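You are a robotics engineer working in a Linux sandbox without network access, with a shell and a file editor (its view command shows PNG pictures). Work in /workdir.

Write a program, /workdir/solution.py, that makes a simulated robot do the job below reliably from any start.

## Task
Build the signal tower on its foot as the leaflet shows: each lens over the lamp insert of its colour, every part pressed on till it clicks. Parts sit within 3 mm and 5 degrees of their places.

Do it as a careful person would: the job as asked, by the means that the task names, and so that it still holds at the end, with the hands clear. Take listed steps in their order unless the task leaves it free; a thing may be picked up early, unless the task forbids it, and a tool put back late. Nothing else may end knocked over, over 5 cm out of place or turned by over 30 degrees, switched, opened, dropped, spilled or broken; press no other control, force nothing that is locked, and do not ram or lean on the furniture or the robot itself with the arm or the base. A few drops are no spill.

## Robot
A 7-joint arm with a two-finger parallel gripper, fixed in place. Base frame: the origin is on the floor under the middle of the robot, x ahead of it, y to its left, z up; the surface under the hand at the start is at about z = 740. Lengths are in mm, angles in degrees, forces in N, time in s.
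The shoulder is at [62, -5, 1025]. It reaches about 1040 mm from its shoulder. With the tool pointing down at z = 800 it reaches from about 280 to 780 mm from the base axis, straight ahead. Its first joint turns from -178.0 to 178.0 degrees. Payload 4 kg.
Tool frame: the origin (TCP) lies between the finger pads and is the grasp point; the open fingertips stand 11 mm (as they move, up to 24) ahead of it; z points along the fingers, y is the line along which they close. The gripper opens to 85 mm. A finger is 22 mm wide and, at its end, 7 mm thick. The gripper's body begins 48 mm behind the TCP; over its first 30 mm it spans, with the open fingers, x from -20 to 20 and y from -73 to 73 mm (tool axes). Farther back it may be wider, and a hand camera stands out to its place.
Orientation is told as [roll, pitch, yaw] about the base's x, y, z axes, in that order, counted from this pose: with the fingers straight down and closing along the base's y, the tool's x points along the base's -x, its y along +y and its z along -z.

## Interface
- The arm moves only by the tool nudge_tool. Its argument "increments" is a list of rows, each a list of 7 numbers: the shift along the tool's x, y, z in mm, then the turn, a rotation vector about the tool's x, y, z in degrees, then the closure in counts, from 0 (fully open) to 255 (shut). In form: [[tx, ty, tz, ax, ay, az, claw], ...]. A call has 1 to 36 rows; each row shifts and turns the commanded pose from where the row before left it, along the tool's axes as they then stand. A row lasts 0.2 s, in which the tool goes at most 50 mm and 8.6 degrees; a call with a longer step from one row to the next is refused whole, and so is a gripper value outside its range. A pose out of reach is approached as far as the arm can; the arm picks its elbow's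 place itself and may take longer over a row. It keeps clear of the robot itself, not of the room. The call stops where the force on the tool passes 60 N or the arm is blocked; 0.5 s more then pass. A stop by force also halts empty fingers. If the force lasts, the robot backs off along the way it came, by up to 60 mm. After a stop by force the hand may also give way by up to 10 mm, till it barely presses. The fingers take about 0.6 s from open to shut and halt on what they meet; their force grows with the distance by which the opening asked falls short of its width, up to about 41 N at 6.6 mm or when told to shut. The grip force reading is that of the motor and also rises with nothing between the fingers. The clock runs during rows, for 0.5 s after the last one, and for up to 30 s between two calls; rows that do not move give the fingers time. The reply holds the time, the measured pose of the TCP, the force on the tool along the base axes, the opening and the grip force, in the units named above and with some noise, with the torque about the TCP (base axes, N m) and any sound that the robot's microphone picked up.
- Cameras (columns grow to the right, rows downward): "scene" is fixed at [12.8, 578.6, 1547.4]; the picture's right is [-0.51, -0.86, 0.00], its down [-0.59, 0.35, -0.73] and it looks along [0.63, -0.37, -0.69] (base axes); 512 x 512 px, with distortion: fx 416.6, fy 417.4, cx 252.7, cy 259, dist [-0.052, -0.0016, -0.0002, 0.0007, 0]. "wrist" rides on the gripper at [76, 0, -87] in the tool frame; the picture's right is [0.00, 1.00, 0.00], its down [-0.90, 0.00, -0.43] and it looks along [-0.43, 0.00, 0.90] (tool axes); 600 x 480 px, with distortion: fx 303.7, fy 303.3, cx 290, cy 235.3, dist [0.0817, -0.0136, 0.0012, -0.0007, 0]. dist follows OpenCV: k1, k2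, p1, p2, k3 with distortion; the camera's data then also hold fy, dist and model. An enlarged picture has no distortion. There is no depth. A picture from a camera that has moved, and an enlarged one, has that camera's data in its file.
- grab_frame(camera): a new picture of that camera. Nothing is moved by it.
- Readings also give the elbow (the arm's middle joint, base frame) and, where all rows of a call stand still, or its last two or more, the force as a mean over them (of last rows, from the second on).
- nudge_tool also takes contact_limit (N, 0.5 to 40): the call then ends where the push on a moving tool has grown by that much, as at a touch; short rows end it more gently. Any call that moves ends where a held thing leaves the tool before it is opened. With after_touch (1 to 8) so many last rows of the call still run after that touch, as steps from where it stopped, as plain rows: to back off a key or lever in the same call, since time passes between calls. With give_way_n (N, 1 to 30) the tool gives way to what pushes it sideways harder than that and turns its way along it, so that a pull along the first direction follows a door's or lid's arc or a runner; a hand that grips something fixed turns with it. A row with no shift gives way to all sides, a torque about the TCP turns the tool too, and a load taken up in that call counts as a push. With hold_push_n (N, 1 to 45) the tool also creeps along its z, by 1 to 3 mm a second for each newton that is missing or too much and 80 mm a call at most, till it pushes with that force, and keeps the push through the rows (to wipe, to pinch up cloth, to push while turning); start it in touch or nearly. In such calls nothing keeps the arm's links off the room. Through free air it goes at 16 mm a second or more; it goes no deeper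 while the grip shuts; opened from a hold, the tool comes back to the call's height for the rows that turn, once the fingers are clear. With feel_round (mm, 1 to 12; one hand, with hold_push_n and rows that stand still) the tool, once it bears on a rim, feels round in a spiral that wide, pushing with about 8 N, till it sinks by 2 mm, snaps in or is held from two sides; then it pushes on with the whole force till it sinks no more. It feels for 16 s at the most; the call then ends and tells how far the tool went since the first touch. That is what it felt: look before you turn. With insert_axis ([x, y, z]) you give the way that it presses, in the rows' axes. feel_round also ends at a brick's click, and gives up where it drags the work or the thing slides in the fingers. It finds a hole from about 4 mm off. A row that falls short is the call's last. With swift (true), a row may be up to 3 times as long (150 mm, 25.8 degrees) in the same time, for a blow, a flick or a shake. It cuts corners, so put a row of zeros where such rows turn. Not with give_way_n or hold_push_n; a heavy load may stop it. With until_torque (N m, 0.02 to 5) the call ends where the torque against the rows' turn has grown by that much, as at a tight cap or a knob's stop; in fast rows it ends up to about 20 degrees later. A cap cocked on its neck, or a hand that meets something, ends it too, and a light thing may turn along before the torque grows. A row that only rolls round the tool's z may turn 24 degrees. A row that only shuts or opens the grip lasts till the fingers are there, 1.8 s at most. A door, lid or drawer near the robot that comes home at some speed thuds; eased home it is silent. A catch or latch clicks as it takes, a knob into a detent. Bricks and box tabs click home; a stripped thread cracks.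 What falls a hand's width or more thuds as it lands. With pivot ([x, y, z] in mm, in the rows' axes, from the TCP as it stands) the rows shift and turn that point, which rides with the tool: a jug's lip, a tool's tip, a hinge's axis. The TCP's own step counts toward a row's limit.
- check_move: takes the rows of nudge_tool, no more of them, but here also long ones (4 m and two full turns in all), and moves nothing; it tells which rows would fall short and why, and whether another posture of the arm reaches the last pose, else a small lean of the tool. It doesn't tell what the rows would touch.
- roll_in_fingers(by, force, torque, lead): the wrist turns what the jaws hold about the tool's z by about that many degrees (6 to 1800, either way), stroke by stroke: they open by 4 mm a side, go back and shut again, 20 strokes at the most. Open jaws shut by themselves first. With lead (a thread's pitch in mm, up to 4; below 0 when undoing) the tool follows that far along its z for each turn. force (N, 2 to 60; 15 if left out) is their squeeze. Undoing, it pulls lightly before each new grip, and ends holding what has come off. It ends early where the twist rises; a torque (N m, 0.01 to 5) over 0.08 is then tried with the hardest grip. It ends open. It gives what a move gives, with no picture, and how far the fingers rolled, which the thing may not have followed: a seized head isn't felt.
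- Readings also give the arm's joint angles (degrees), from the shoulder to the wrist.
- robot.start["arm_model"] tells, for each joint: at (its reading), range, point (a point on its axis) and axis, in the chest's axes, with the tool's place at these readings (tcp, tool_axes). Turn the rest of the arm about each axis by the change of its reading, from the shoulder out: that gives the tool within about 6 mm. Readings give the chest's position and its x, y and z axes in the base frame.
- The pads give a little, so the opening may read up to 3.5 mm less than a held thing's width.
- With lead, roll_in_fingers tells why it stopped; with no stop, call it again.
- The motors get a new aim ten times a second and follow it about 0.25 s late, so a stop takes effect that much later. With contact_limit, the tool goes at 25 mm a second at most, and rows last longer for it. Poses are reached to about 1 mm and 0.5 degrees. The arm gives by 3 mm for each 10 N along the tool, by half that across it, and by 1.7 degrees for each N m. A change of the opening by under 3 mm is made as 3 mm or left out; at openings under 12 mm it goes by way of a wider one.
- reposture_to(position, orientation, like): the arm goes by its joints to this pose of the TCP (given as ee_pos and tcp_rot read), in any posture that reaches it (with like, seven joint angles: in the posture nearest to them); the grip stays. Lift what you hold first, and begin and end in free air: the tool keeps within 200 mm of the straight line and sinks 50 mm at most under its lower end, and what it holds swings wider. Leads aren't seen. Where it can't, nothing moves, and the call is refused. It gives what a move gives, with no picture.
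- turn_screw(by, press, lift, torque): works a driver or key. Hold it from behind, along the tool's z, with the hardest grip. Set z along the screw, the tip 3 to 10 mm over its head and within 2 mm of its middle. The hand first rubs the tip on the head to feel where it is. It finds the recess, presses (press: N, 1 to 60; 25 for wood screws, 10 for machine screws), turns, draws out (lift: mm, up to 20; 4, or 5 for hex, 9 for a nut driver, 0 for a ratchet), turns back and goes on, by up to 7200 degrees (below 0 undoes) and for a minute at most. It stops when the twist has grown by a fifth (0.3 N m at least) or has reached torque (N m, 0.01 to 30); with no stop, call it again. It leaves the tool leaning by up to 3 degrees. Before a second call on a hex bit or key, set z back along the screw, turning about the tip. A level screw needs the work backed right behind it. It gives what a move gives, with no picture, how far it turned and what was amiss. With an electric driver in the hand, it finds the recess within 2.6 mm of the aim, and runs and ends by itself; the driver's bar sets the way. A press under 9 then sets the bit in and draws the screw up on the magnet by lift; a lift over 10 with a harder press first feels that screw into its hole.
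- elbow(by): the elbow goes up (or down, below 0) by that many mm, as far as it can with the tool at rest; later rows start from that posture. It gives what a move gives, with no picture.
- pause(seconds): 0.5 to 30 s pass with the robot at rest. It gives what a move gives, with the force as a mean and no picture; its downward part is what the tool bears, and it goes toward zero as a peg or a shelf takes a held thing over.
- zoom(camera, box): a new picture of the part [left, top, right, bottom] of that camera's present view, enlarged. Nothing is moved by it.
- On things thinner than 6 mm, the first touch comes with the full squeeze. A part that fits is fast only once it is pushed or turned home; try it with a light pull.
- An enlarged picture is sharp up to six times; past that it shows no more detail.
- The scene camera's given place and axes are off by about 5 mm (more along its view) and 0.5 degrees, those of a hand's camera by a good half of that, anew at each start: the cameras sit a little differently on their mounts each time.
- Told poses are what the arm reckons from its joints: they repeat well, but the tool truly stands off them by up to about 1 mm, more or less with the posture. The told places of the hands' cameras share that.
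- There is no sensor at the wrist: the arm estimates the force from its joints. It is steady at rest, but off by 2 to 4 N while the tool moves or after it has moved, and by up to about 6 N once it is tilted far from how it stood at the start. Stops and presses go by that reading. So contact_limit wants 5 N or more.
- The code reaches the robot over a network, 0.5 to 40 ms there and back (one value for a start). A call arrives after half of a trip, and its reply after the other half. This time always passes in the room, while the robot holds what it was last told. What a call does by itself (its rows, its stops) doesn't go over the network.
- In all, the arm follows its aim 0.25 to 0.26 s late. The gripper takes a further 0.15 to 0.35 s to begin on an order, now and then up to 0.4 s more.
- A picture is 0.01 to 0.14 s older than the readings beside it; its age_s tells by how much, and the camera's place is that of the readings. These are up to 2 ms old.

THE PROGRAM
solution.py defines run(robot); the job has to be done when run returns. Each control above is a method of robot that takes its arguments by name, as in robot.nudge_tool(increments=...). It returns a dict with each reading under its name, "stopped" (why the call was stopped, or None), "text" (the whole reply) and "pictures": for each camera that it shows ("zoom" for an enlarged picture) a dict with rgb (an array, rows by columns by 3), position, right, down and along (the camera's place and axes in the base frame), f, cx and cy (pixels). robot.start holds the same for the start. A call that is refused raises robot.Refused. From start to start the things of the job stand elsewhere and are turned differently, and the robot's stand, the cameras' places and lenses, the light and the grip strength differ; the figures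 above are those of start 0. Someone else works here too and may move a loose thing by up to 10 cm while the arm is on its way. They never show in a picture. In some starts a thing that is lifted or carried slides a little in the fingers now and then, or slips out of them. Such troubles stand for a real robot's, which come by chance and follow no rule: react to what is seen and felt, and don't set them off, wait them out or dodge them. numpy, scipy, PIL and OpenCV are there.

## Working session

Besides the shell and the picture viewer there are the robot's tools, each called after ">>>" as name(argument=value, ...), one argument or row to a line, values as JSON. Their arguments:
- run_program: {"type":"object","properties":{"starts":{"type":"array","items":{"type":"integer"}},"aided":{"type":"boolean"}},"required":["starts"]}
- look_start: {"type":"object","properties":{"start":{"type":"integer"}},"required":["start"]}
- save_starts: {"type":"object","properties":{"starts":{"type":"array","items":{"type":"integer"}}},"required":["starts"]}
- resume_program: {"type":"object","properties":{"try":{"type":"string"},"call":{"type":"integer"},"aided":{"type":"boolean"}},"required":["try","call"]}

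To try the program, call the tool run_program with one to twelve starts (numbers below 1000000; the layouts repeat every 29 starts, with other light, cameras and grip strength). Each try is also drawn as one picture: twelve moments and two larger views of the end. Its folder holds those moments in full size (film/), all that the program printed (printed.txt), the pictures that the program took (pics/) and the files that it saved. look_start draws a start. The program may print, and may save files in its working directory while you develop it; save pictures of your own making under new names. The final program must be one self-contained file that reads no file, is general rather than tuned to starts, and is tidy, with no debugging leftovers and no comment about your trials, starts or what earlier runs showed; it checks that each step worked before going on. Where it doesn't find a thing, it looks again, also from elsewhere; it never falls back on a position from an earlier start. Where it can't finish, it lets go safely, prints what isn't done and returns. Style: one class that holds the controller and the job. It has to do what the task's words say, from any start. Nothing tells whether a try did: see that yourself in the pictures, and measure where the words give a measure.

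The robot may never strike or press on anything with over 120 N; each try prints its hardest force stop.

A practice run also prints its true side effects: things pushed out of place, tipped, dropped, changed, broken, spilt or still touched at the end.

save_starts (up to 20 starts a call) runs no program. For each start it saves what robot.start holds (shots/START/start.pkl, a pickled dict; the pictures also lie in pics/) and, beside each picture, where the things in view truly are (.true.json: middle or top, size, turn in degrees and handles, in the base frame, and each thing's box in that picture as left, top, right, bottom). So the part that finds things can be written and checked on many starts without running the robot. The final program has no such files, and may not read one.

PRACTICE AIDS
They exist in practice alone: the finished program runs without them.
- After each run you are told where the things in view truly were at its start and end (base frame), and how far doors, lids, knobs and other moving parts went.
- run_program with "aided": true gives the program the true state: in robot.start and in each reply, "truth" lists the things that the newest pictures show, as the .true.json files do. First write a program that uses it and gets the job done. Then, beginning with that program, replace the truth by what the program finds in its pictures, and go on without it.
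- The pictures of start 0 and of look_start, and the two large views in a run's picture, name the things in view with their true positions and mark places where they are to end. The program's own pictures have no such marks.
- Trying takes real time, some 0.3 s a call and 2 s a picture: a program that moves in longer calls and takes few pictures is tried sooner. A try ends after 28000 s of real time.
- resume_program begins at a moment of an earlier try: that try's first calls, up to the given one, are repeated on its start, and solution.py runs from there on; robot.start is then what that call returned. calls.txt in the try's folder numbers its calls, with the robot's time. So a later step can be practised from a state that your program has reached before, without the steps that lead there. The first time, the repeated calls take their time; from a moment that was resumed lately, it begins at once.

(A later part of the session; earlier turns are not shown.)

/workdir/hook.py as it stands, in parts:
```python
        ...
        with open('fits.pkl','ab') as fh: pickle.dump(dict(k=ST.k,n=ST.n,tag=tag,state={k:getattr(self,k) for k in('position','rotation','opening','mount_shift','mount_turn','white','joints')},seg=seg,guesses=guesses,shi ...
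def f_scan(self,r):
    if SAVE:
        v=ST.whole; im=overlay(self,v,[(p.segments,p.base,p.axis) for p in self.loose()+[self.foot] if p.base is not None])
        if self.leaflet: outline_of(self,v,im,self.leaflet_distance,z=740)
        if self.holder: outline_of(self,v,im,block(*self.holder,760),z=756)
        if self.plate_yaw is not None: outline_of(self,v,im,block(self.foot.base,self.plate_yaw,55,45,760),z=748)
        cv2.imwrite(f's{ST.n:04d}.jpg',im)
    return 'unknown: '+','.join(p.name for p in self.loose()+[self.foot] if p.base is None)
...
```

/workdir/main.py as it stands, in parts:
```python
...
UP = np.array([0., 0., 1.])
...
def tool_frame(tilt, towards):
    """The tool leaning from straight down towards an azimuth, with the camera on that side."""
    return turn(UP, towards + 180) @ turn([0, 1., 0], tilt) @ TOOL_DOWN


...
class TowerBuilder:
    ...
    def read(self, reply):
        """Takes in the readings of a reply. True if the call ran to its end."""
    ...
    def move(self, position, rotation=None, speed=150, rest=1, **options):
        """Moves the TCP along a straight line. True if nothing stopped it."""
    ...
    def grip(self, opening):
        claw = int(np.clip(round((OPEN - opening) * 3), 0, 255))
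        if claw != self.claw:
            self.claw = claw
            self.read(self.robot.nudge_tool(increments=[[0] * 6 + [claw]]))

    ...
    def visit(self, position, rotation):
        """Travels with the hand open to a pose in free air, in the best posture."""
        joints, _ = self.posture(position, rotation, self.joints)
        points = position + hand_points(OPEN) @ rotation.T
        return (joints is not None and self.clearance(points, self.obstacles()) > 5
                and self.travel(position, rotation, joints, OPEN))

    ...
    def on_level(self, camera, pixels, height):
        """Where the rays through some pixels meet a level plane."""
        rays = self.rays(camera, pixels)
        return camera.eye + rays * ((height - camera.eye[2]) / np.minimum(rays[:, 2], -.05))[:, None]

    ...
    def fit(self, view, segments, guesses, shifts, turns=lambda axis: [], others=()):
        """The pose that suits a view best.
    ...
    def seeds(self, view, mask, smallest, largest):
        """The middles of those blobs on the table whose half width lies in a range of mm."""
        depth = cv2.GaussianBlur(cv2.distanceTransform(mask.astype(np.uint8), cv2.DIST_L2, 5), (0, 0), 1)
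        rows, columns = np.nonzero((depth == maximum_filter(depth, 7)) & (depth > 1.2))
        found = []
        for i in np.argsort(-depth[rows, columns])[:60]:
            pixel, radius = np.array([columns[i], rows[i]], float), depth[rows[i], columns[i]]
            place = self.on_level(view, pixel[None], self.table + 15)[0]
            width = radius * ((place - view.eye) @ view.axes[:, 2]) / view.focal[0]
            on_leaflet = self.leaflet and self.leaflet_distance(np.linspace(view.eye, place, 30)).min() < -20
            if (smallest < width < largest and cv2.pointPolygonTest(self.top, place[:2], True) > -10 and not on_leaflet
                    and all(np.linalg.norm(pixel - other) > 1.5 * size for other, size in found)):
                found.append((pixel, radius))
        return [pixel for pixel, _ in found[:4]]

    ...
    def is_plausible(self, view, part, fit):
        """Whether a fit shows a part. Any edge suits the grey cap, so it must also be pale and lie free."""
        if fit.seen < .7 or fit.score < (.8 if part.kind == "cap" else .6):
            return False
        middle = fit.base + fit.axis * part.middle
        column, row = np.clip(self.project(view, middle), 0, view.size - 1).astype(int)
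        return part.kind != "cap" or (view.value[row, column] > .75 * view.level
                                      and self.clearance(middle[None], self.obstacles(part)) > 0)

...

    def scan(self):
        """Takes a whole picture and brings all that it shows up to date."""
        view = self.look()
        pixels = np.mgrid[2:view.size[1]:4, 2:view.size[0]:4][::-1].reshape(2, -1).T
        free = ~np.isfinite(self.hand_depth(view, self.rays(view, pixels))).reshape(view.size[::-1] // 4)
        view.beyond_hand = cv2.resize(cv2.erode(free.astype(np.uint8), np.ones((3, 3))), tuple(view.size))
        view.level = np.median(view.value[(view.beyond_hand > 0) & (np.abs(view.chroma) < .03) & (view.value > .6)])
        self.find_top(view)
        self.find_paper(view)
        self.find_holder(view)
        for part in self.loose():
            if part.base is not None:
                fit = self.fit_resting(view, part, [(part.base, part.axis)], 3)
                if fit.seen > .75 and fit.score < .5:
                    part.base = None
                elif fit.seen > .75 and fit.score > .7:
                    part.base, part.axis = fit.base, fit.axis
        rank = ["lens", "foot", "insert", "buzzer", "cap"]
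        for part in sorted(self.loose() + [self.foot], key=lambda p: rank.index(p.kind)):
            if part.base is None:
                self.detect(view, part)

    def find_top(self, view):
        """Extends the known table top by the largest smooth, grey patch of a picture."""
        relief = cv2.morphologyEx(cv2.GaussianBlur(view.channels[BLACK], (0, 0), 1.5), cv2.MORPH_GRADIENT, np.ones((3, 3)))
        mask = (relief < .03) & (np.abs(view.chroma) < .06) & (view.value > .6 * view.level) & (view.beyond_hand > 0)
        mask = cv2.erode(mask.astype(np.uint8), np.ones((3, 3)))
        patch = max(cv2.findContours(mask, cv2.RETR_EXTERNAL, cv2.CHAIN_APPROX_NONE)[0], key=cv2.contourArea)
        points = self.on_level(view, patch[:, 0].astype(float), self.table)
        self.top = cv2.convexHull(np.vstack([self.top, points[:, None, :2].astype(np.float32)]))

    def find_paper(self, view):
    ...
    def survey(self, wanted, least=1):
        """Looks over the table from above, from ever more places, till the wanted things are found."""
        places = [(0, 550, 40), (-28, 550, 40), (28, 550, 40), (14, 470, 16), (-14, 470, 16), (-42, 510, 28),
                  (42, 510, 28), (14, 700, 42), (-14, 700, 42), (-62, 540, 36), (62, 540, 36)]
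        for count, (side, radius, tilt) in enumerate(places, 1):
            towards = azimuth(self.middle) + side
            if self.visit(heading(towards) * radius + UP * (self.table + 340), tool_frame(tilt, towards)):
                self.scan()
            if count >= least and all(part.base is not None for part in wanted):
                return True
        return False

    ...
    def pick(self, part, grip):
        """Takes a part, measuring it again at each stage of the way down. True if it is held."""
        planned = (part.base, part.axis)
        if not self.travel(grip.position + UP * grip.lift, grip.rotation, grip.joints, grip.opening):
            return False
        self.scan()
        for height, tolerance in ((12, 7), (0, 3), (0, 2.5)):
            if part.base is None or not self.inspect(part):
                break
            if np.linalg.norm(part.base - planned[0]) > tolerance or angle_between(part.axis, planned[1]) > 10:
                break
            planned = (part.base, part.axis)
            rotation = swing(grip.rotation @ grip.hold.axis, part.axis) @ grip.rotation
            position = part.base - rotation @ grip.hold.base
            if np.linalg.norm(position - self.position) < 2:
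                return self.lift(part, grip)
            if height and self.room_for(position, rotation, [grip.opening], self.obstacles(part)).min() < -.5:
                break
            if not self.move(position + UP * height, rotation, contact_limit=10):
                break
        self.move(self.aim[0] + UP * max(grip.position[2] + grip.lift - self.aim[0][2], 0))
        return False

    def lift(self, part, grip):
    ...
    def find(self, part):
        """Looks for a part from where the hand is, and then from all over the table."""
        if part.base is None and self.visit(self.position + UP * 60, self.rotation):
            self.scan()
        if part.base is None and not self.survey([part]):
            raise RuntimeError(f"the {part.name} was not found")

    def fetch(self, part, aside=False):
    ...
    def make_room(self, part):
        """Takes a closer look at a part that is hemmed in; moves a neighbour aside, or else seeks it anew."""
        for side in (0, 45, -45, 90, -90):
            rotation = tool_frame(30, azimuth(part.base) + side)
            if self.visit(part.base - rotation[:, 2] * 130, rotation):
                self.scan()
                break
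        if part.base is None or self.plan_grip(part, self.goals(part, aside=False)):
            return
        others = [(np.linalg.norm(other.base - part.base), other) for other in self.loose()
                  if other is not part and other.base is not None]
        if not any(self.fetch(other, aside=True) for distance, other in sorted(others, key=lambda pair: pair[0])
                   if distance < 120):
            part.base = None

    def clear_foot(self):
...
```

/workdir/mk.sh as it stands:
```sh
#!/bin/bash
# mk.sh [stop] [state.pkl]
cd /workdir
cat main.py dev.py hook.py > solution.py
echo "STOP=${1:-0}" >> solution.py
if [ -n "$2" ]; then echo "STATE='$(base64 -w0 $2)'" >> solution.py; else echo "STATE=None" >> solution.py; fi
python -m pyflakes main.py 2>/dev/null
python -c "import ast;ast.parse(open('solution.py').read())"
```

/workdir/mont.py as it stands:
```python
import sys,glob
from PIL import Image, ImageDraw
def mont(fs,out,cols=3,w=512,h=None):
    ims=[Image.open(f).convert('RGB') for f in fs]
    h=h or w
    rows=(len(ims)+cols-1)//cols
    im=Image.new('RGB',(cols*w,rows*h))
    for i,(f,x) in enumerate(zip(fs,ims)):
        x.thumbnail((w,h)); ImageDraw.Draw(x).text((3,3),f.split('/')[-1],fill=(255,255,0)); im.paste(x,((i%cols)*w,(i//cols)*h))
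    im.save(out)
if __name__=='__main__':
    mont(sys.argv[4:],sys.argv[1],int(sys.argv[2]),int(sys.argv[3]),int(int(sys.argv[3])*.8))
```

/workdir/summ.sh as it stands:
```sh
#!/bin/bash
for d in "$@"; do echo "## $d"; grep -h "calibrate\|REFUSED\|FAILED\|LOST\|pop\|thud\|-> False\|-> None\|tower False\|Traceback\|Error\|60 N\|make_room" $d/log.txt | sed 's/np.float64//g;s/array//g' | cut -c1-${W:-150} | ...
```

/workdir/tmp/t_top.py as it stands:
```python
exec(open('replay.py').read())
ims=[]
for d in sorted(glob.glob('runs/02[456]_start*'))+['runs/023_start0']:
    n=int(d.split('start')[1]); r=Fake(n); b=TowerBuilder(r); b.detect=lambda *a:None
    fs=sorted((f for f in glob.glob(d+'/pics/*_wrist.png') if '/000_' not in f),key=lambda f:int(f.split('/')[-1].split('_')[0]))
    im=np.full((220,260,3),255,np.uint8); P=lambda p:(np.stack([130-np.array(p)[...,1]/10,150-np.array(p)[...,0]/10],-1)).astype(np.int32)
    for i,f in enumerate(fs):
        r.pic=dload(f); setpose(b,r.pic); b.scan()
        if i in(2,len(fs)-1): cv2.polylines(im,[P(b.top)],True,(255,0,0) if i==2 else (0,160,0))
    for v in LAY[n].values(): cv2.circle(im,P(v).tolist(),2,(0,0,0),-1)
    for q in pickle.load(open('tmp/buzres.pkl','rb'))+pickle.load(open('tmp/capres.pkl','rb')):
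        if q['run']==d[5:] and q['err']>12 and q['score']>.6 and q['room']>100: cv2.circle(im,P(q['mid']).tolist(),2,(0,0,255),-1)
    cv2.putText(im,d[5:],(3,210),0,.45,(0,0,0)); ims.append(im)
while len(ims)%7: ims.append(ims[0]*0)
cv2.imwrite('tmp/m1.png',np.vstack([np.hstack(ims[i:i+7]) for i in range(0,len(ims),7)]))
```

View /workdir/tmp/m1.png

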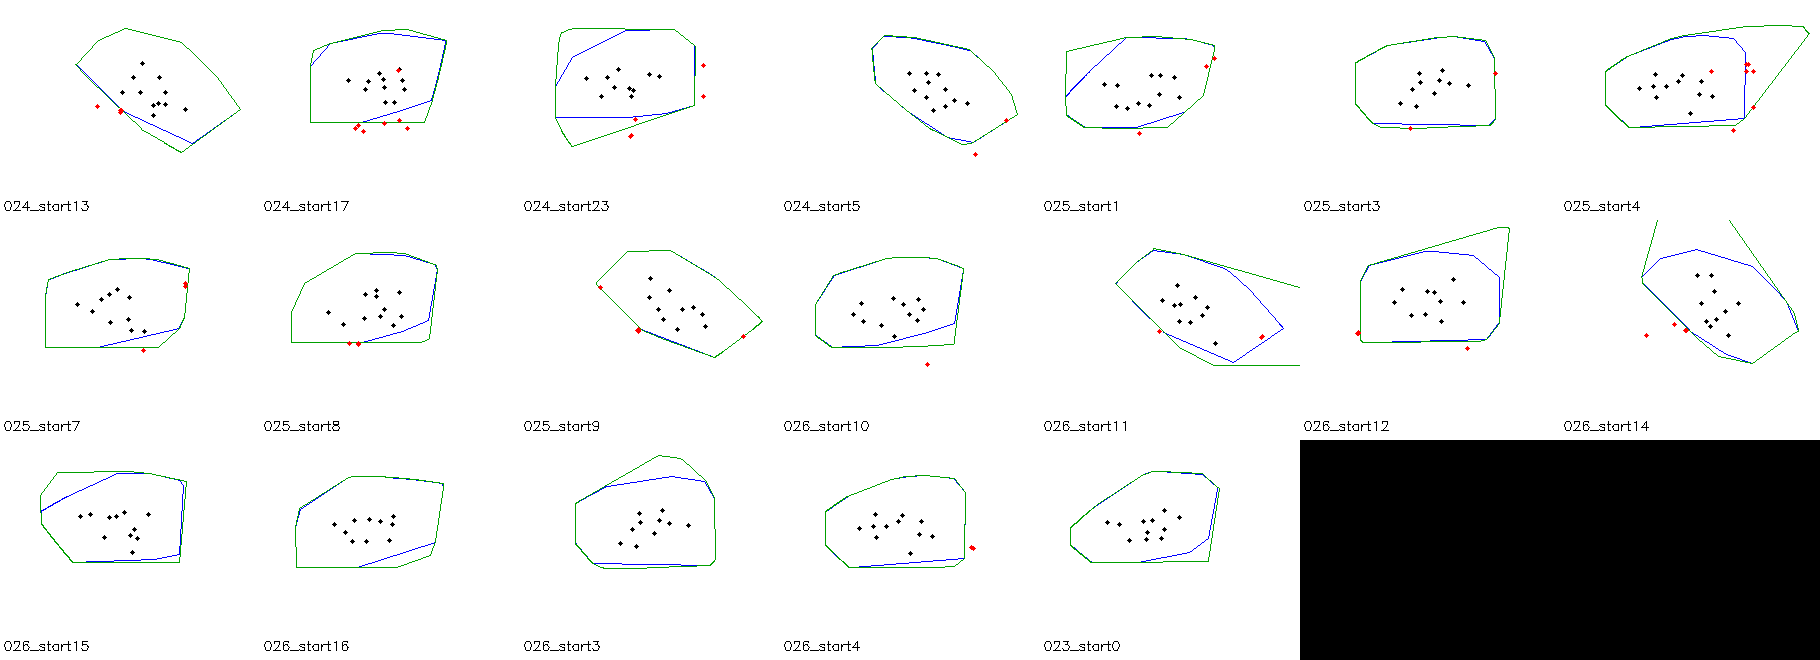

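```bash
cd /workdir && python - <<'EOF'
s=open('main.py').read()
s=s.replace('''            if (smallest < width < largest and cv2.pointPolygonTest(self.top, place[:2], True) > -10 and not on_leaflet
''','''            on_table = cv2.pointPolygonTest(self.top, place[:2], True) > 10 and np.linalg.norm(place[:2]) < 1050
            if (smallest < width < largest and on_table and not on_leaflet
''')
s=s.replace('''        self.find_top(view)
''','''        if overview:
            self.find_top(view)
''')
s=s.replace("def scan(self):","def scan(self, overview=False):")
s=s.replace('''tool_frame(tilt, towards)):
                self.scan()
            if count''','''tool_frame(tilt, towards)):
                self.scan(overview=True)
            if count''')
s=s.replace('''mask = cv2.erode(mask.astype(np.uint8), np.ones((3, 3)))
        patch = max(cv2.findContours(mask, cv2.RETR_EXTERNAL, cv2.CHAIN_APPROX_NONE)[0], key=cv2.contourArea)
        points = self.on_level(view, patch[:, 0].astype(float), self.table)
        self.top = cv2.convexHull(np.vstack([self.top, points[:, None, :2].astype(np.float32)]))
''','''mask = cv2.erode(cv2.medianBlur(mask.astype(np.uint8), 3), np.ones((9, 9)))
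        patches = cv2.findContours(mask, cv2.RETR_EXTERNAL, cv2.CHAIN_APPROX_NONE)[0]
        if patches:
            points = self.on_level(view, max(patches, key=cv2.contourArea)[:, 0].astype(float), self.table)
            self.top = cv2.convexHull(np.vstack([self.top, points[:, None, :2].astype(np.float32)]))
''')
s=s.replace('''        if fit.seen < .7 or fit.score < (.8 if part.kind == "cap" else .6):
            return False
''','''        if (fit.seen < .7 or fit.score < (.8 if part.kind == "cap" else .6)
                or any(np.linalg.norm(fit.base - place) < 15 for place in part.refuted)):
            return False
''')
s=s.replace('''        self.move(self.aim[0] + UP * max(grip.position[2] + grip.lift - self.aim[0][2], 0))
        return False
''','''        if part.base is None:
            part.refuted.append(planned[0])
        self.move(self.aim[0] + UP * max(grip.position[2] + grip.lift - self.aim[0][2], 0))
        return False
''')
s=s.replace('''                   if distance < 120):
            part.base = None
''','''                   if distance < 120) and part.base is not None:
            part.refuted.append(part.base)
            part.base = None
''')
s=s.replace('''        """Looks for a part from where the hand is, and then from all over the table."""
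        if part.base is None and self.visit(self.position + UP * 60, self.rotation):
            self.scan()
        if part.base is None and not self.survey([part]):
            raise RuntimeError(f"the {part.name} was not found")
''','''        """Looks for a part from near the hand, then from all over the table, at last even where it was ruled out."""
        if part.base is None and self.visit(self.position + UP * 60, self.rotation):
            self.scan()
        if part.base is None and not self.survey([part]):
            part.refuted = []
            if not self.survey([part]):
                raise RuntimeError(f"the {part.name} was not found")
''')
open('main.py','w').write(s)
EOF
sed -i 's/setpose(b,r.pic); b.scan()/setpose(b,r.pic); b.scan(b.position[2]>1070 and abs(angle_between(b.rotation[:,2],-UP)-30)<15)/' tmp/t_top.py; sed -i 's/def f_scan(self,r):/def f_scan(self,r,*a,**k):/' hook.py; python tmp/t_top.py; for d in runs/026_start14 ; do awk -F'[][ ]' '$2>=283 && $2<=325' $d/log.txt | grep -v "\.nudge\|\.repost" | cut -c1-170; done;  awk -F'[][ ]' '$2>=372' runs/026_start12/log.txt | cut -c1-170
```

```text
[284 445]   measure_held -> sc 0.98/0.86 base [15.8  0.9 28.3] lean -38.3 y -0.1 TERR [0.  1.2 0.8] 
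[284 445]  pick -> True cpu1.6
[284 445]  put 
[285 447]   travel -> FAILED [ 660.4 -243.  1006.7] [-38.  37.   0.  73. -41.  61. -94.] 
[285 447] advance ===== red lens
[289 450]  inspect -> red lens sc 0.86/1.00 [975.4 -13.6 789. ] [0.0, 0.0, -1.0] TERR [ 1.4  2.4 -1. ] 
[289 450]  scan -> unknown:  
[289 450]  plan_grip -> red lens pos [968.   -9.4 769.1] tilt 60 q [ 10.  76.   0.  41.  77.  35. -97.] cost 353 open 70 lean -120.0 base [21.5  0.  -2.6] y 0 
[289 450]  pick red lens
[293 460]   scan -> unknown:  
[294 460]   inspect -> red lens sc 1.00/1.00 [973.3 -15.8 788.1] [0.0, 0.0, -1.0] TERR [-0.7  0.2 -1.9] 
[296 463]   inspect -> red lens sc 0.99/1.00 [973.5 -16.  788.4] [0.0, 0.0, -1.0] TERR [-0.5 -0.  -1.6] 
[298 464]   inspect -> red lens sc 0.96/1.00 [973.6 -16.1 788.6] [0.0, 0.0, -1.0] TERR [-0.4 -0.1 -1.4] 
[301 468]   measure_held -> sc 0.90/0.95 base [21.7 -0.5 -2.8] lean -120.9 y -0.0 TERR [-0.5  0.2 -1.3] 
[301 468]  pick -> True 
[301 468]  put 
[305 479]   lower [ 463.8 -246.   767.7] tower False tilt 31 q [-30.  54.   0.  67.   1.  90.   3.]
[306 479]    measure_held -> sc 0.94/0.92 base [20.2 -0.3 -2.7] lean -119.8 y 0.1 TERR [-2.2  1.4 -0.1] 
[308 480]    measure_held -> sc 0.96/0.90 base [20.4 -0.4 -2.8] lean -119.6 y -0.1 TERR [-1.7  1.4  0. ] 
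[310 484]    measure_held -> sc 0.93/0.92 base [19.7 -0.2 -2.7] lean -119.9 y -0.4 TERR [-2.5  1.1 -0.1] 
[311 486]   lower -> True [0.  0.  0.8] 
[313 488] advance ===== red lens
[313 488]  plan_grip -> red lens pos [ 440.4 -233.4  775.7] tilt 20 q [  -0.   35.   45.  125.  -77.   27. -102.] cost 145 open 70 lean 70.0 base [-22.1  -0.   16.8] y 0 
[313 488]  pick red lens
[318 499]   scan -> unknown:  
[319 499]   inspect -> red lens sc 0.84/1.00 [ 470.4 -240.9  766.3] [-0.88, 0.47, 0.01] TERR [ 0.4  0.8 -0.6] 
[320 500]  pick -> False 
[320 500] advance ===== red lens
[320 500]  plan_grip -> red lens pos [ 446.7 -228.3  775.7] tilt 20 q [   1.   36.   45.  124.  -75.   27. -106.] cost 126 open 70 lean 70.0 base [-22.1  -0.   17.8] y 0 
[320 500]  pick red lens
[322 502]   scan -> unknown:  
[323 502]   inspect -> red lens sc 0.84/1.00 [ 470.4 -241.2  766.4] [-0.88, 0.47, 0.01] TERR [ 0.3  0.6 -0.4] 
[325 505]   inspect -> red lens sc 0.81/1.00 [ 470.7 -241.1  766.7] [-0.88, 0.47, 0.0] TERR [ 0.6  0.6 -0.2] 
[372 568]   lower [640.    1.2 988.5] tower True tilt 40 q [-20.  24.  -3.  89. -43.  55. -96.]
[373 568]    measure_held -> sc 0.89/1.00 base [12.3  1.  23. ] lean -38.9 y 0.3 TERR [-1.   1.   1.7] 
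[377 573]    tower_offset -> sc 0.80/0.36 [-0.2 -0.   0. ] 
[378 573]    measure_held -> sc 0.85/1.00 base [12.6  1.1 22.6] lean -38.9 y 0.1 TERR [-1.4  0.3  1.8] 
[380 575]    measure_held -> sc 0.86/1.00 base [12.9  1.2 22.6] lean -39.0 y -0.1 TERR [-1.7  0.4  1.9] 
[382 577]      .nudge 5 at [ 637.7   -2.7 1017.4] err [-0.1 -0.3  0.8] F [-1.0, -2.0, -0.9] w 54.1 HEARD pop 
[382 577]   lower -> True [-0.2 -0.2  3.2] 
[383 578]     .nudge 1 at [ 637.6   -2.4 1016.6] err [-0.2 -0.   0. ] F [-1.26, -1.66, -1.25] w 64.3 HEARD snap 
[384 580]  press grey cap
[385 584]     .repost [  3.  33.   0.  51.   7.  89. -43.] dq 2.0 err [ 0.3 -0.1 -0. ]  
[388 586]     .nudge 1 at [ 644.9   -3.3 1063.3] err [-0.3 -0.2  0.4] F [-0.25, -0.45, 1.27] w 0.0  
[389 588]   push 27 0 give [0.06, -0.0, 0.72] F0 [-0.8 -0.9  0.2] tilt 10
[390 590]      .nudge 10 at [ 644.8   -3.1 1033. ] err [ 1.1 -0.  15. ] F [-1.27, 0.43, 19.12] w 0.0 HEARD snap 
[391 592]      .nudge 5 at [ 644.9   -3.1 1032.7] err [ 0.6 -0.   5.5] F [-3.59, 0.4, 26.32] w 0.0  
[392 594]      .nudge 9 at [ 645.6   -2.4 1036.8] err [ -1.3   0.7 -21.1] F [0.17, -0.09, 0.6] w 0.0  
[393 595]  press -> True sc 0.77/1.00 [0.  0.  1.8] tilt 0.3 
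[394 597]   .nudge 1 at [ 645.9   -2.5 1077.2] err [ 0.3 -0.1  0.4] F [-0.96, -0.92, -0.5] w 85.3  
[395 600]   .repost [ 6.  3.  0. 94.  0. 73. -1.] dq 4.0 err [-0.3 -0.  -0.2]  
```

View /workdir/tmp/m1.png

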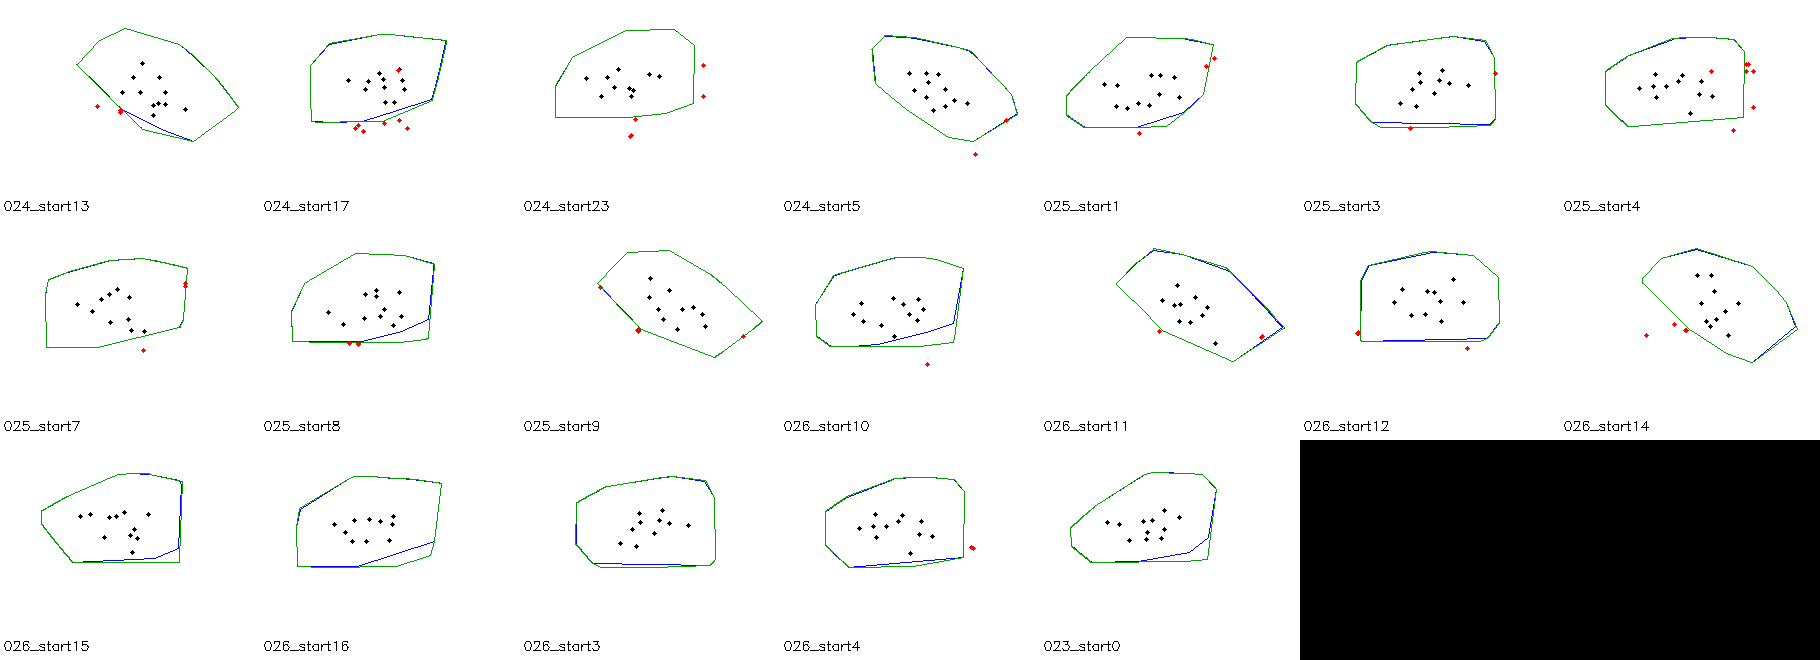

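```bash
cd /workdir && ./mk.sh && cp main.py tmp/main_v3.py
```

```text
(no output)
```

>>> run_program(
  starts=[11,18,19,20,21,22,24,25,26,27,28],
  aided=true,
)

```text
start 11: the program ran to its end; ended at 587 s after 417 calls; force stops 0; side effects: none; picture: runs/027_start11/film.png
truly, at the start (base frame, mm): blue lamp insert middle [487.0, -96.0, 750.0], turned 112.0 degrees; blue tower lens middle [726.0, -256.0, 765.0], turned -169.0 degrees; green lamp insert middle [477.0, -200.0, 750.0], turned -108.0 degrees; green tower lens middle [646.0, -42.0, 765.0], turned 125.0 degrees; orange lamp insert middle [544.0, -325.0, 750.0], turned -107.0 degrees; orange tower lens middle [850.0, -73.0, 765.0], turned 61.0 degrees; red lamp insert middle [654.0, -100.0, 750.0], turned -91.0 degrees; red tower lens middle [695.0, 76.0, 765.0], turned -19.0 degrees; black tower buzzer middle [270.0, -450.0, 758.0], turned 9.0 degrees; grey tower cap middle [622.0, -370.0, 749.0], turned 146.0 degrees
truly, at the end (base frame, mm): blue tower lens middle [629.0, -205.0, 811.0], turned -169.0 degrees; green tower lens middle [629.0, -205.0, 854.0], turned 124.0 degrees; orange tower lens middle [629.0, -205.0, 898.0], turned 50.0 degrees; red tower lens middle [629.0, -205.0, 941.0], turned -50.0 degrees; black tower buzzer middle [629.0, -205.0, 977.0], turned 55.0 degrees; grey tower cap middle [629.0, -205.0, 999.0], turned 161.0 degrees; insert holder middle [438.0, -354.0, 748.0], turned -135.0 degrees
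The tower is built; every part has clicked home.
time 586.6 calls 413 cpu 50

start 18: the program ran to its end; ended at 537 s after 367 calls; force stops 0; side effects: none; picture: runs/027_start18/film.png
truly, at the start (base frame, mm): blue lamp insert middle [273.0, -323.0, 750.0], turned 143.0 degrees; blue tower lens middle [726.0, -299.0, 765.0], turned 87.0 degrees; green lamp insert middle [254.0, -403.0, 750.0], turned 46.0 degrees; green tower lens middle [727.0, 37.0, 765.0], turned -29.0 degrees; orange lamp insert middle [392.0, -179.0, 750.0], turned -159.0 degrees; orange tower lens middle [894.0, -38.0, 765.0], turned -152.0 degrees; red lamp insert middle [588.0, -381.0, 750.0], turned 53.0 degrees; red tower lens middle [871.0, -216.0, 765.0], turned 53.0 degrees; black tower buzzer middle [487.0, -158.0, 758.0], turned -122.0 degrees; grey tower cap middle [662.0, -411.0, 749.0], turned 121.0 degrees; insert holder middle [403.0, -389.0, 748.0], turned -135.0 degrees
truly, at the end (base frame, mm): blue tower lens middle [594.0, -240.0, 811.0], turned 86.0 degrees; green tower lens middle [594.0, -240.0, 854.0], turned -55.0 degrees; orange tower lens middle [594.0, -240.0, 898.0], turned -137.0 degrees; red tower lens middle [594.0, -240.0, 941.0], turned 54.0 degrees; black tower buzzer middle [594.0, -240.0, 977.0], turned -137.0 degrees; grey tower cap middle [594.0, -240.0, 999.0], turned 122.0 degrees; insert holder middle [403.0, -389.0, 748.0], turned -135.0 degrees
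The tower is built; every part has clicked home.
time 537.2 calls 366 cpu 43

start 19: the program ran to its end; ended at 593 s after 413 calls; force stops 0; side effects: none; picture: runs/027_start19/film.png
truly, at the start (base frame, mm): blue lamp insert middle [428.0, -117.0, 750.0], turned -137.0 degrees; blue tower lens middle [627.0, 234.0, 765.0], turned 148.0 degrees; green lamp insert middle [775.0, 140.0, 750.0], turned -161.0 degrees; green tower lens middle [540.0, 17.0, 765.0], turned 179.0 degrees; orange lamp insert middle [472.0, 15.0, 750.0], turned 158.0 degrees; orange tower lens middle [580.0, 121.0, 765.0], turned -178.0 degrees; red lamp insert middle [820.0, -52.0, 750.0], turned -2.0 degrees; red tower lens middle [698.0, 149.0, 765.0], turned -92.0 degrees; black tower buzzer middle [685.0, -167.0, 758.0], turned 22.0 degrees; grey tower cap middle [749.0, -430.0, 749.0], turned -60.0 degrees
truly, at the end (base frame, mm): blue tower lens middle [640.0, 0.0, 811.0], turned 117.0 degrees; green tower lens middle [640.0, 0.0, 854.0], turned 165.0 degrees; orange tower lens middle [640.0, 0.0, 898.0], turned 166.0 degrees; red tower lens middle [640.0, 0.0, 941.0], turned -105.0 degrees; black tower buzzer middle [640.0, 0.0, 977.0], turned 37.0 degrees; grey tower cap middle [640.0, 0.0, 999.0], turned -29.0 degrees
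The tower is built; every part has clicked home.
time 593.4 calls 405 cpu 55

start 20: the program ran to its end; ended at 557 s after 358 calls; force stops 0; side effects: none; picture: runs/027_start20/film.png
truly, at the start (base frame, mm): blue lamp insert middle [699.0, -80.0, 750.0], turned 57.0 degrees; blue tower lens middle [741.0, 433.0, 765.0], turned -71.0 degrees; green lamp insert middle [603.0, -105.0, 750.0], turned -43.0 degrees; green tower lens middle [490.0, 224.0, 765.0], turned -161.0 degrees; orange lamp insert middle [457.0, -171.0, 750.0], turned -23.0 degrees; orange tower lens middle [701.0, 252.0, 765.0], turned 107.0 degrees; red lamp insert middle [724.0, 175.0, 750.0], turned 41.0 degrees; red tower lens middle [353.0, 247.0, 765.0], turned 33.0 degrees; black tower buzzer middle [740.0, 78.0, 758.0], turned -91.0 degrees; grey tower cap middle [475.0, 37.0, 749.0], turned -105.0 degrees
truly, at the end (base frame, mm): blue tower lens middle [590.0, 150.0, 811.0], turned -55.0 degrees; green tower lens middle [590.0, 150.0, 854.0], turned -178.0 degrees; orange tower lens middle [590.0, 150.0, 898.0], turned 104.0 degrees; red lamp insert middle [590.0, 150.0, 930.0], turned 149.0 degrees; red tower lens middle [353.0, 247.0, 765.0], turned 33.0 degrees; black tower buzzer middle [740.0, 78.0, 758.0], turned -91.0 degrees; grey tower cap middle [475.0, 37.0, 749.0], turned -105.0 degrees; insert holder middle [563.0, -85.0, 748.0], turned -94.0 degrees
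Stopped: the red lens was not found. Not mounted: red lens, black buzzer, grey cap.
time 556.8 calls 349 cpu 60

start 21: the program ran to its end; ended at 540 s after 374 calls; force stops 0; side effects: none; picture: runs/027_start21/film.png
truly, at the start (base frame, mm): blue lamp insert middle [520.0, -79.0, 750.0], turned 133.0 degrees; blue tower lens middle [864.0, 67.0, 765.0], turned -151.0 degrees; green lamp insert middle [670.0, -285.0, 750.0], turned 114.0 degrees; green tower lens middle [703.0, 69.0, 765.0], turned -4.0 degrees; orange lamp insert middle [469.0, -222.0, 750.0], turned -129.0 degrees; orange tower lens middle [764.0, -235.0, 765.0], turned -161.0 degrees; red lamp insert middle [694.0, -51.0, 750.0], turned -72.0 degrees; red tower lens middle [764.0, -94.0, 765.0], turned 108.0 degrees; black tower buzzer middle [441.0, -514.0, 758.0], turned 31.0 degrees; grey tower cap middle [366.0, -282.0, 749.0], turned 68.0 degrees; insert holder middle [474.0, -318.0, 748.0], turned -135.0 degrees
truly, at the end (base frame, mm): blue tower lens middle [665.0, -170.0, 811.0], turned -170.0 degrees; green tower lens middle [665.0, -170.0, 854.0], turned -20.0 degrees; orange tower lens middle [665.0, -170.0, 897.0], turned -157.0 degrees; red tower lens middle [665.0, -170.0, 940.0], turned 108.0 degrees; black tower buzzer middle [665.0, -170.0, 977.0], turned 76.0 degrees; grey tower cap middle [665.0, -170.0, 998.0], turned 143.0 degrees; insert holder middle [474.0, -318.0, 748.0], turned -135.0 degrees
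The tower is built; every part has clicked home.
time 539.6 calls 374 cpu 46

start 22: the program ran to its end; ended at 557 s after 389 calls; force stops 0; side effects: none; picture: runs/027_start22/film.png
truly, at the start (base frame, mm): blue lamp insert middle [645.0, -6.0, 750.0], turned -129.0 degrees; blue tower lens middle [711.0, 281.0, 765.0], turned -67.0 degrees; green lamp insert middle [776.0, 48.0, 750.0], turned -71.0 degrees; green tower lens middle [731.0, 150.0, 765.0], turned 29.0 degrees; orange lamp insert middle [456.0, -21.0, 750.0], turned -88.0 degrees; orange tower lens middle [715.0, 374.0, 765.0], turned 100.0 degrees; red lamp insert middle [501.0, 170.0, 750.0], turned 111.0 degrees; red tower lens middle [445.0, 332.0, 765.0], turned 42.0 degrees; black tower buzzer middle [594.0, 232.0, 758.0], turned -5.0 degrees; grey tower cap middle [517.0, 71.0, 749.0], turned -125.0 degrees; insert holder middle [610.0, -140.0, 748.0], turned -90.0 degrees
truly, at the end (base frame, mm): blue tower lens middle [640.0, 100.0, 811.0], turned -84.0 degrees; green tower lens middle [640.0, 100.0, 854.0], turned 30.0 degrees; orange tower lens middle [640.0, 100.0, 898.0], turned 84.0 degrees; red tower lens middle [640.0, 100.0, 941.0], turned 12.0 degrees; black tower buzzer middle [640.0, 100.0, 977.0], turned -21.0 degrees; grey tower cap middle [640.0, 100.0, 999.0], turned -80.0 degrees
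The tower is built; every part has clicked home.
time 557.3 calls 384 cpu 50

start 24: the program ran to its end; ended at 646 s after 446 calls; force stops 0; side effects: none; picture: runs/027_start24/film.png
truly, at the start (base frame, mm): blue lamp insert middle [667.0, -292.0, 750.0], turned -170.0 degrees; blue tower lens middle [552.0, 114.0, 765.0], turned 115.0 degrees; green lamp insert middle [385.0, -226.0, 750.0], turned 98.0 degrees; green tower lens middle [426.0, 7.0, 765.0], turned 58.0 degrees; orange lamp insert middle [785.0, -137.0, 750.0], turned 179.0 degrees; orange tower lens middle [742.0, -64.0, 765.0], turned 83.0 degrees; red lamp insert middle [471.0, -247.0, 750.0], turned -102.0 degrees; red tower lens middle [424.0, -92.0, 765.0], turned 15.0 degrees; black tower buzzer middle [541.0, -139.0, 758.0], turned 81.0 degrees; grey tower cap middle [640.0, -162.0, 749.0], turned -128.0 degrees; insert holder middle [560.0, -290.0, 748.0], turned -90.0 degrees
truly, at the end (base frame, mm): blue tower lens middle [590.0, -50.0, 811.0], turned 101.0 degrees; green tower lens middle [590.0, -50.0, 854.0], turned 57.0 degrees; orange tower lens middle [590.0, -50.0, 898.0], turned 83.0 degrees; red tower lens middle [590.0, -50.0, 941.0], turned 35.0 degrees; black tower buzzer middle [590.0, -50.0, 977.0], turned 126.0 degrees; grey tower cap middle [590.0, -50.0, 999.0], turned -98.0 degrees; insert holder middle [560.0, -290.0, 748.0], turned -90.0 degrees
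The tower is built; every part has clicked home.
time 646.1 calls 434 cpu 62

start 25: the program ran to its end; ended at 538 s after 375 calls; force stops 0; side effects: none; picture: runs/027_start25/film.png
truly, at the start (base frame, mm): blue lamp insert middle [580.0, -332.0, 750.0], turned -121.0 degrees; blue tower lens middle [849.0, -39.0, 765.0], turned -163.0 degrees; green lamp insert middle [796.0, -133.0, 750.0], turned 110.0 degrees; green tower lens middle [601.0, -101.0, 765.0], turned -157.0 degrees; orange lamp insert middle [266.0, -352.0, 750.0], turned -46.0 degrees; orange tower lens middle [706.0, -351.0, 765.0], turned -155.0 degrees; red lamp insert middle [635.0, -405.0, 750.0], turned -3.0 degrees; red tower lens middle [643.0, -16.0, 765.0], turned 46.0 degrees; black tower buzzer middle [510.0, -169.0, 758.0], turned -77.0 degrees; grey tower cap middle [545.0, -426.0, 749.0], turned 27.0 degrees
truly, at the end (base frame, mm): blue tower lens middle [594.0, -240.0, 811.0], turned 150.0 degrees; green tower lens middle [594.0, -240.0, 854.0], turned -170.0 degrees; orange tower lens middle [594.0, -240.0, 898.0], turned -155.0 degrees; red tower lens middle [594.0, -240.0, 941.0], turned 16.0 degrees; black tower buzzer middle [594.0, -240.0, 977.0], turned -122.0 degrees; grey tower cap middle [594.0, -240.0, 1000.0], turned 42.0 degrees; insert holder middle [403.0, -389.0, 748.0], turned -135.0 degrees
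The tower is built; every part has clicked home.
time 538.3 calls 371 cpu 47

start 26: the program ran to its end; ended at 552 s after 379 calls; force stops 0; side effects: none; picture: runs/027_start26/film.png
truly, at the start (base frame, mm): blue lamp insert middle [415.0, -221.0, 750.0], turned -41.0 degrees; blue tower lens middle [644.0, -359.0, 765.0], turned -116.0 degrees; green lamp insert middle [438.0, -536.0, 750.0], turned -27.0 degrees; green tower lens middle [725.0, 86.0, 765.0], turned -169.0 degrees; orange lamp insert middle [477.0, -415.0, 750.0], turned 2.0 degrees; orange tower lens middle [819.0, -64.0, 765.0], turned 131.0 degrees; red lamp insert middle [598.0, -450.0, 750.0], turned -26.0 degrees; red tower lens middle [682.0, -67.0, 765.0], turned -123.0 degrees; black tower buzzer middle [551.0, -123.0, 758.0], turned 165.0 degrees; grey tower cap middle [349.0, -540.0, 749.0], turned -146.0 degrees; insert holder middle [438.0, -353.0, 748.0], turned -135.0 degrees
truly, at the end (base frame, mm): blue tower lens middle [629.0, -205.0, 811.0], turned -101.0 degrees; green tower lens middle [629.0, -205.0, 854.0], turned 177.0 degrees; orange tower lens middle [629.0, -205.0, 898.0], turned 118.0 degrees; red tower lens middle [629.0, -205.0, 941.0], turned -151.0 degrees; black tower buzzer middle [629.0, -205.0, 977.0], turned 135.0 degrees; grey tower cap middle [629.0, -205.0, 1000.0], turned -101.0 degrees; insert holder middle [438.0, -353.0, 748.0], turned -135.0 degrees
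The tower is built; every part has clicked home.
time 552.5 calls 375 cpu 46

start 27: the program ran to its end; ended at 583 s after 389 calls; force stops 0; side effects: none; picture: runs/027_start27/film.png
truly, at the start (base frame, mm): blue lamp insert middle [243.0, -673.0, 750.0], turned -117.0 degrees; blue tower lens middle [341.0, -794.0, 765.0], turned -88.0 degrees; green lamp insert middle [-9.0, -632.0, 750.0], turned 115.0 degrees; green tower lens middle [472.0, -492.0, 765.0], turned -161.0 degrees; orange lamp insert middle [6.0, -470.0, 750.0], turned -70.0 degrees; orange tower lens middle [501.0, -754.0, 765.0], turned -67.0 degrees; red lamp insert middle [316.0, -686.0, 750.0], turned -36.0 degrees; red tower lens middle [505.0, -636.0, 765.0], turned -99.0 degrees; black tower buzzer middle [92.0, -654.0, 758.0], turned -169.0 degrees; grey tower cap middle [213.0, -491.0, 749.0], turned 3.0 degrees; insert holder middle [60.0, -560.0, 748.0], turned 180.0 degrees
truly, at the end (base frame, mm): blue tower lens middle [300.0, -590.0, 811.0], turned -117.0 degrees; green tower lens middle [300.0, -590.0, 854.0], turned 171.0 degrees; orange tower lens middle [300.0, -590.0, 897.0], turned -6.0 degrees; red tower lens middle [300.0, -590.0, 941.0], turned -115.0 degrees; black tower buzzer middle [300.0, -590.0, 977.0], turned -152.0 degrees; grey tower cap middle [300.0, -590.0, 998.0], turned 4.0 degrees; insert holder middle [60.0, -560.0, 748.0], turned 180.0 degrees
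The tower is built; every part has clicked home.
time 582.7 calls 387 cpu 46

start 28: the program ran to its end; ended at 565 s after 382 calls; force stops 0; side effects: none; picture: runs/027_start28/film.png
truly, at the start (base frame, mm): blue lamp insert middle [221.0, -430.0, 750.0], turned -132.0 degrees; blue tower lens middle [550.0, -701.0, 765.0], turned 76.0 degrees; green lamp insert middle [154.0, -595.0, 750.0], turned 98.0 degrees; green tower lens middle [303.0, -735.0, 765.0], turned -41.0 degrees; orange lamp insert middle [151.0, -483.0, 750.0], turned -159.0 degrees; orange tower lens middle [511.0, -539.0, 765.0], turned 103.0 degrees; red lamp insert middle [232.0, -683.0, 750.0], turned 90.0 degrees; red tower lens middle [404.0, -730.0, 765.0], turned 147.0 degrees; black tower buzzer middle [306.0, -509.0, 758.0], turned 21.0 degrees; grey tower cap middle [21.0, -434.0, 749.0], turned 49.0 degrees; insert holder middle [10.0, -560.0, 748.0], turned 180.0 degrees
truly, at the end (base frame, mm): blue tower lens middle [250.0, -590.0, 811.0], turned 134.0 degrees; green tower lens middle [250.0, -590.0, 854.0], turned -40.0 degrees; orange tower lens middle [250.0, -590.0, 897.0], turned 91.0 degrees; red tower lens middle [250.0, -590.0, 941.0], turned 127.0 degrees; black tower buzzer middle [250.0, -590.0, 977.0], turned 6.0 degrees; grey tower cap middle [250.0, -590.0, 998.0], turned 65.0 degrees; insert holder middle [10.0, -560.0, 748.0], turned 180.0 degrees
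The tower is built; every part has clicked home.
time 565.4 calls 376 cpu 49
```

```bash
cd /workdir && N=30 W=130 ./summ.sh runs/027* | grep -v "REFUSED\|calibrate" | head -40; for n in 25 26 22; do echo; grep -A14 "press grey cap" runs/027_start$n/log.txt | grep "push\|nudge\|press" | head -8| cut -c1-150; done; d=runs/027_start20; python mont.py tmp/m1.png 4 450 $(ls $d/s0*.jpg | tail -11)
```

```text
## runs/027_start11
[183 276]   lower [ 422.2 -561.5  750.9] tower False tilt 0 q [-58.  57.  -1.  53.   0.  69.  94.]
[330 477]  pick -> False 
## runs/027_start18
## runs/027_start19
[123 222]   lower [ 490.  -181.3  749.9] tower False tilt 10 q [-22.  39.   1.  93.  -0.  57.   3.]
## runs/027_start20
[50 120] survey -> False cpu10.1
[260 405]  pick -> False 
[326 511]  survey -> False cpu8.0
[348 553]  survey -> False cpu7.3
## runs/027_start21
[102 181]  pick -> False 
## runs/027_start22
[37 95]  pick -> False 
## runs/027_start24
[49 109] survey -> False cpu8.2
[56 121]  pick -> False 
[214 343]   lower [ 407.3 -219.1  750.4] tower False tilt 10 q [-32.  34.   1. 105.   0.  51.   4.]
## runs/027_start25
## runs/027_start26
[39 90]  pick -> False 
## runs/027_start27
[46 101]   lower [  97.6 -513.3  751. ] tower False tilt 10 q [-86.  33.   2. 106.  -5.  32.  13.]
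## runs/027_start28

[361 522]  press grey cap
[364 525]     .nudge 1 at [ 598.7 -242.5 1063.2] err [-0.3  0.1 -0. ] F [-1.42, -1.17, 0.15] w 0.0  
[365 527]   push 27 0 give [0.06, -0.02, 0.74] F0 [-1.1 -0.4  2.5] tilt 10
[366 530]      .nudge 10 at [ 598.8 -242.6 1034.9] err [ 1.4 -0.6 16.9] F [-1.09, 0.6, 22.58] w 0.0 HEARD snap 
[367 531]      .nudge 5 at [ 598.6 -242.5 1034.8] err [ 0.2 -0.1  5. ] F [-1.62, 1.0, 29.02] w 0.0  
[368 533]      .nudge 8 at [ 600.  -242.8 1037.7] err [ -0.5   0.5 -21.9] F [-2.14, -0.21, 0.93] w 0.0  
[369 534]  press -> True sc 0.71/1.00 [-0.6 -0.1  2.3] tilt 0.9 
[370 536]   .nudge 1 at [ 599.7 -242.7 1078. ] err [-0.3  0.1  0.3] F [-0.74, 0.56, 0.92] w 85.2  

[365 536]  press grey cap
[368 539]     .nudge 1 at [ 635.9 -208.9 1063.2] err [ 0.2 -0.   0. ] F [-5.39, -1.18, 2.38] w 0.0  
[369 541]   push 27 0 give [0.06, -0.02, 0.77] F0 [-2.6 -4.   0.8] tilt 10
[370 543]      .nudge 10 at [ 635.8 -209.2 1034.6] err [ 1.6 -0.8 17.3] F [-3.18, -0.19, 20.69] w 0.0 HEARD snap 
[371 545]      .nudge 5 at [ 635.5 -209.1 1034.5] err [ 0.1 -0.   5.3] F [-1.11, -0.54, 26.57] w 0.0  
[372 547]      .nudge 9 at [ 636.4 -209.2 1037.9] err [ -1.    0.5 -22.4] F [-5.76, -1.26, 0.03] w 0.0  
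[373 548]  press -> True sc 0.76/1.00 [-0.1 -0.2  2.8] tilt 1.1 
[374 550]   .nudge 1 at [ 636.3 -209.5 1078.1] err [-0.1 -0.3  0.2] F [-2.63, -0.62, 0.16] w 85.1  

[374 541]  press grey cap
[377 544]     .nudge 1 at [ 646.2  101.  1062.8] err [ 0.2  0.1 -0.5] F [-0.39, 0.17, 0.46] w 0.0  
[378 546]   push 27 0 give [0.06, 0.01, 0.74] F0 [-0.3  0.2  2.3] tilt 10
[379 548]      .nudge 10 at [ 646.   100.9 1033.2] err [ 1.6  0.3 15.2] F [-0.31, 0.0, 20.34] w 0.0 HEARD snap 
[380 550]      .nudge 5 at [ 646.1  100.9 1033.1] err [0.6 0.1 5.8] F [-0.6, 0.25, 27.84] w 0.0  
[381 552]      .nudge 9 at [ 646.9  101.3 1037.5] err [ -1.3  -0.  -21.3] F [-0.39, -0.04, -0.98] w 0.0  
[382 553]  press -> True sc 0.71/1.00 [0.  0.3 2.4] tilt 0.4 
[383 555]   .nudge 1 at [ 646.5  101.1 1077.6] err [-0.4 -0.2  0.1] F [-0.57, -0.08, -1.52] w 85.2  
```

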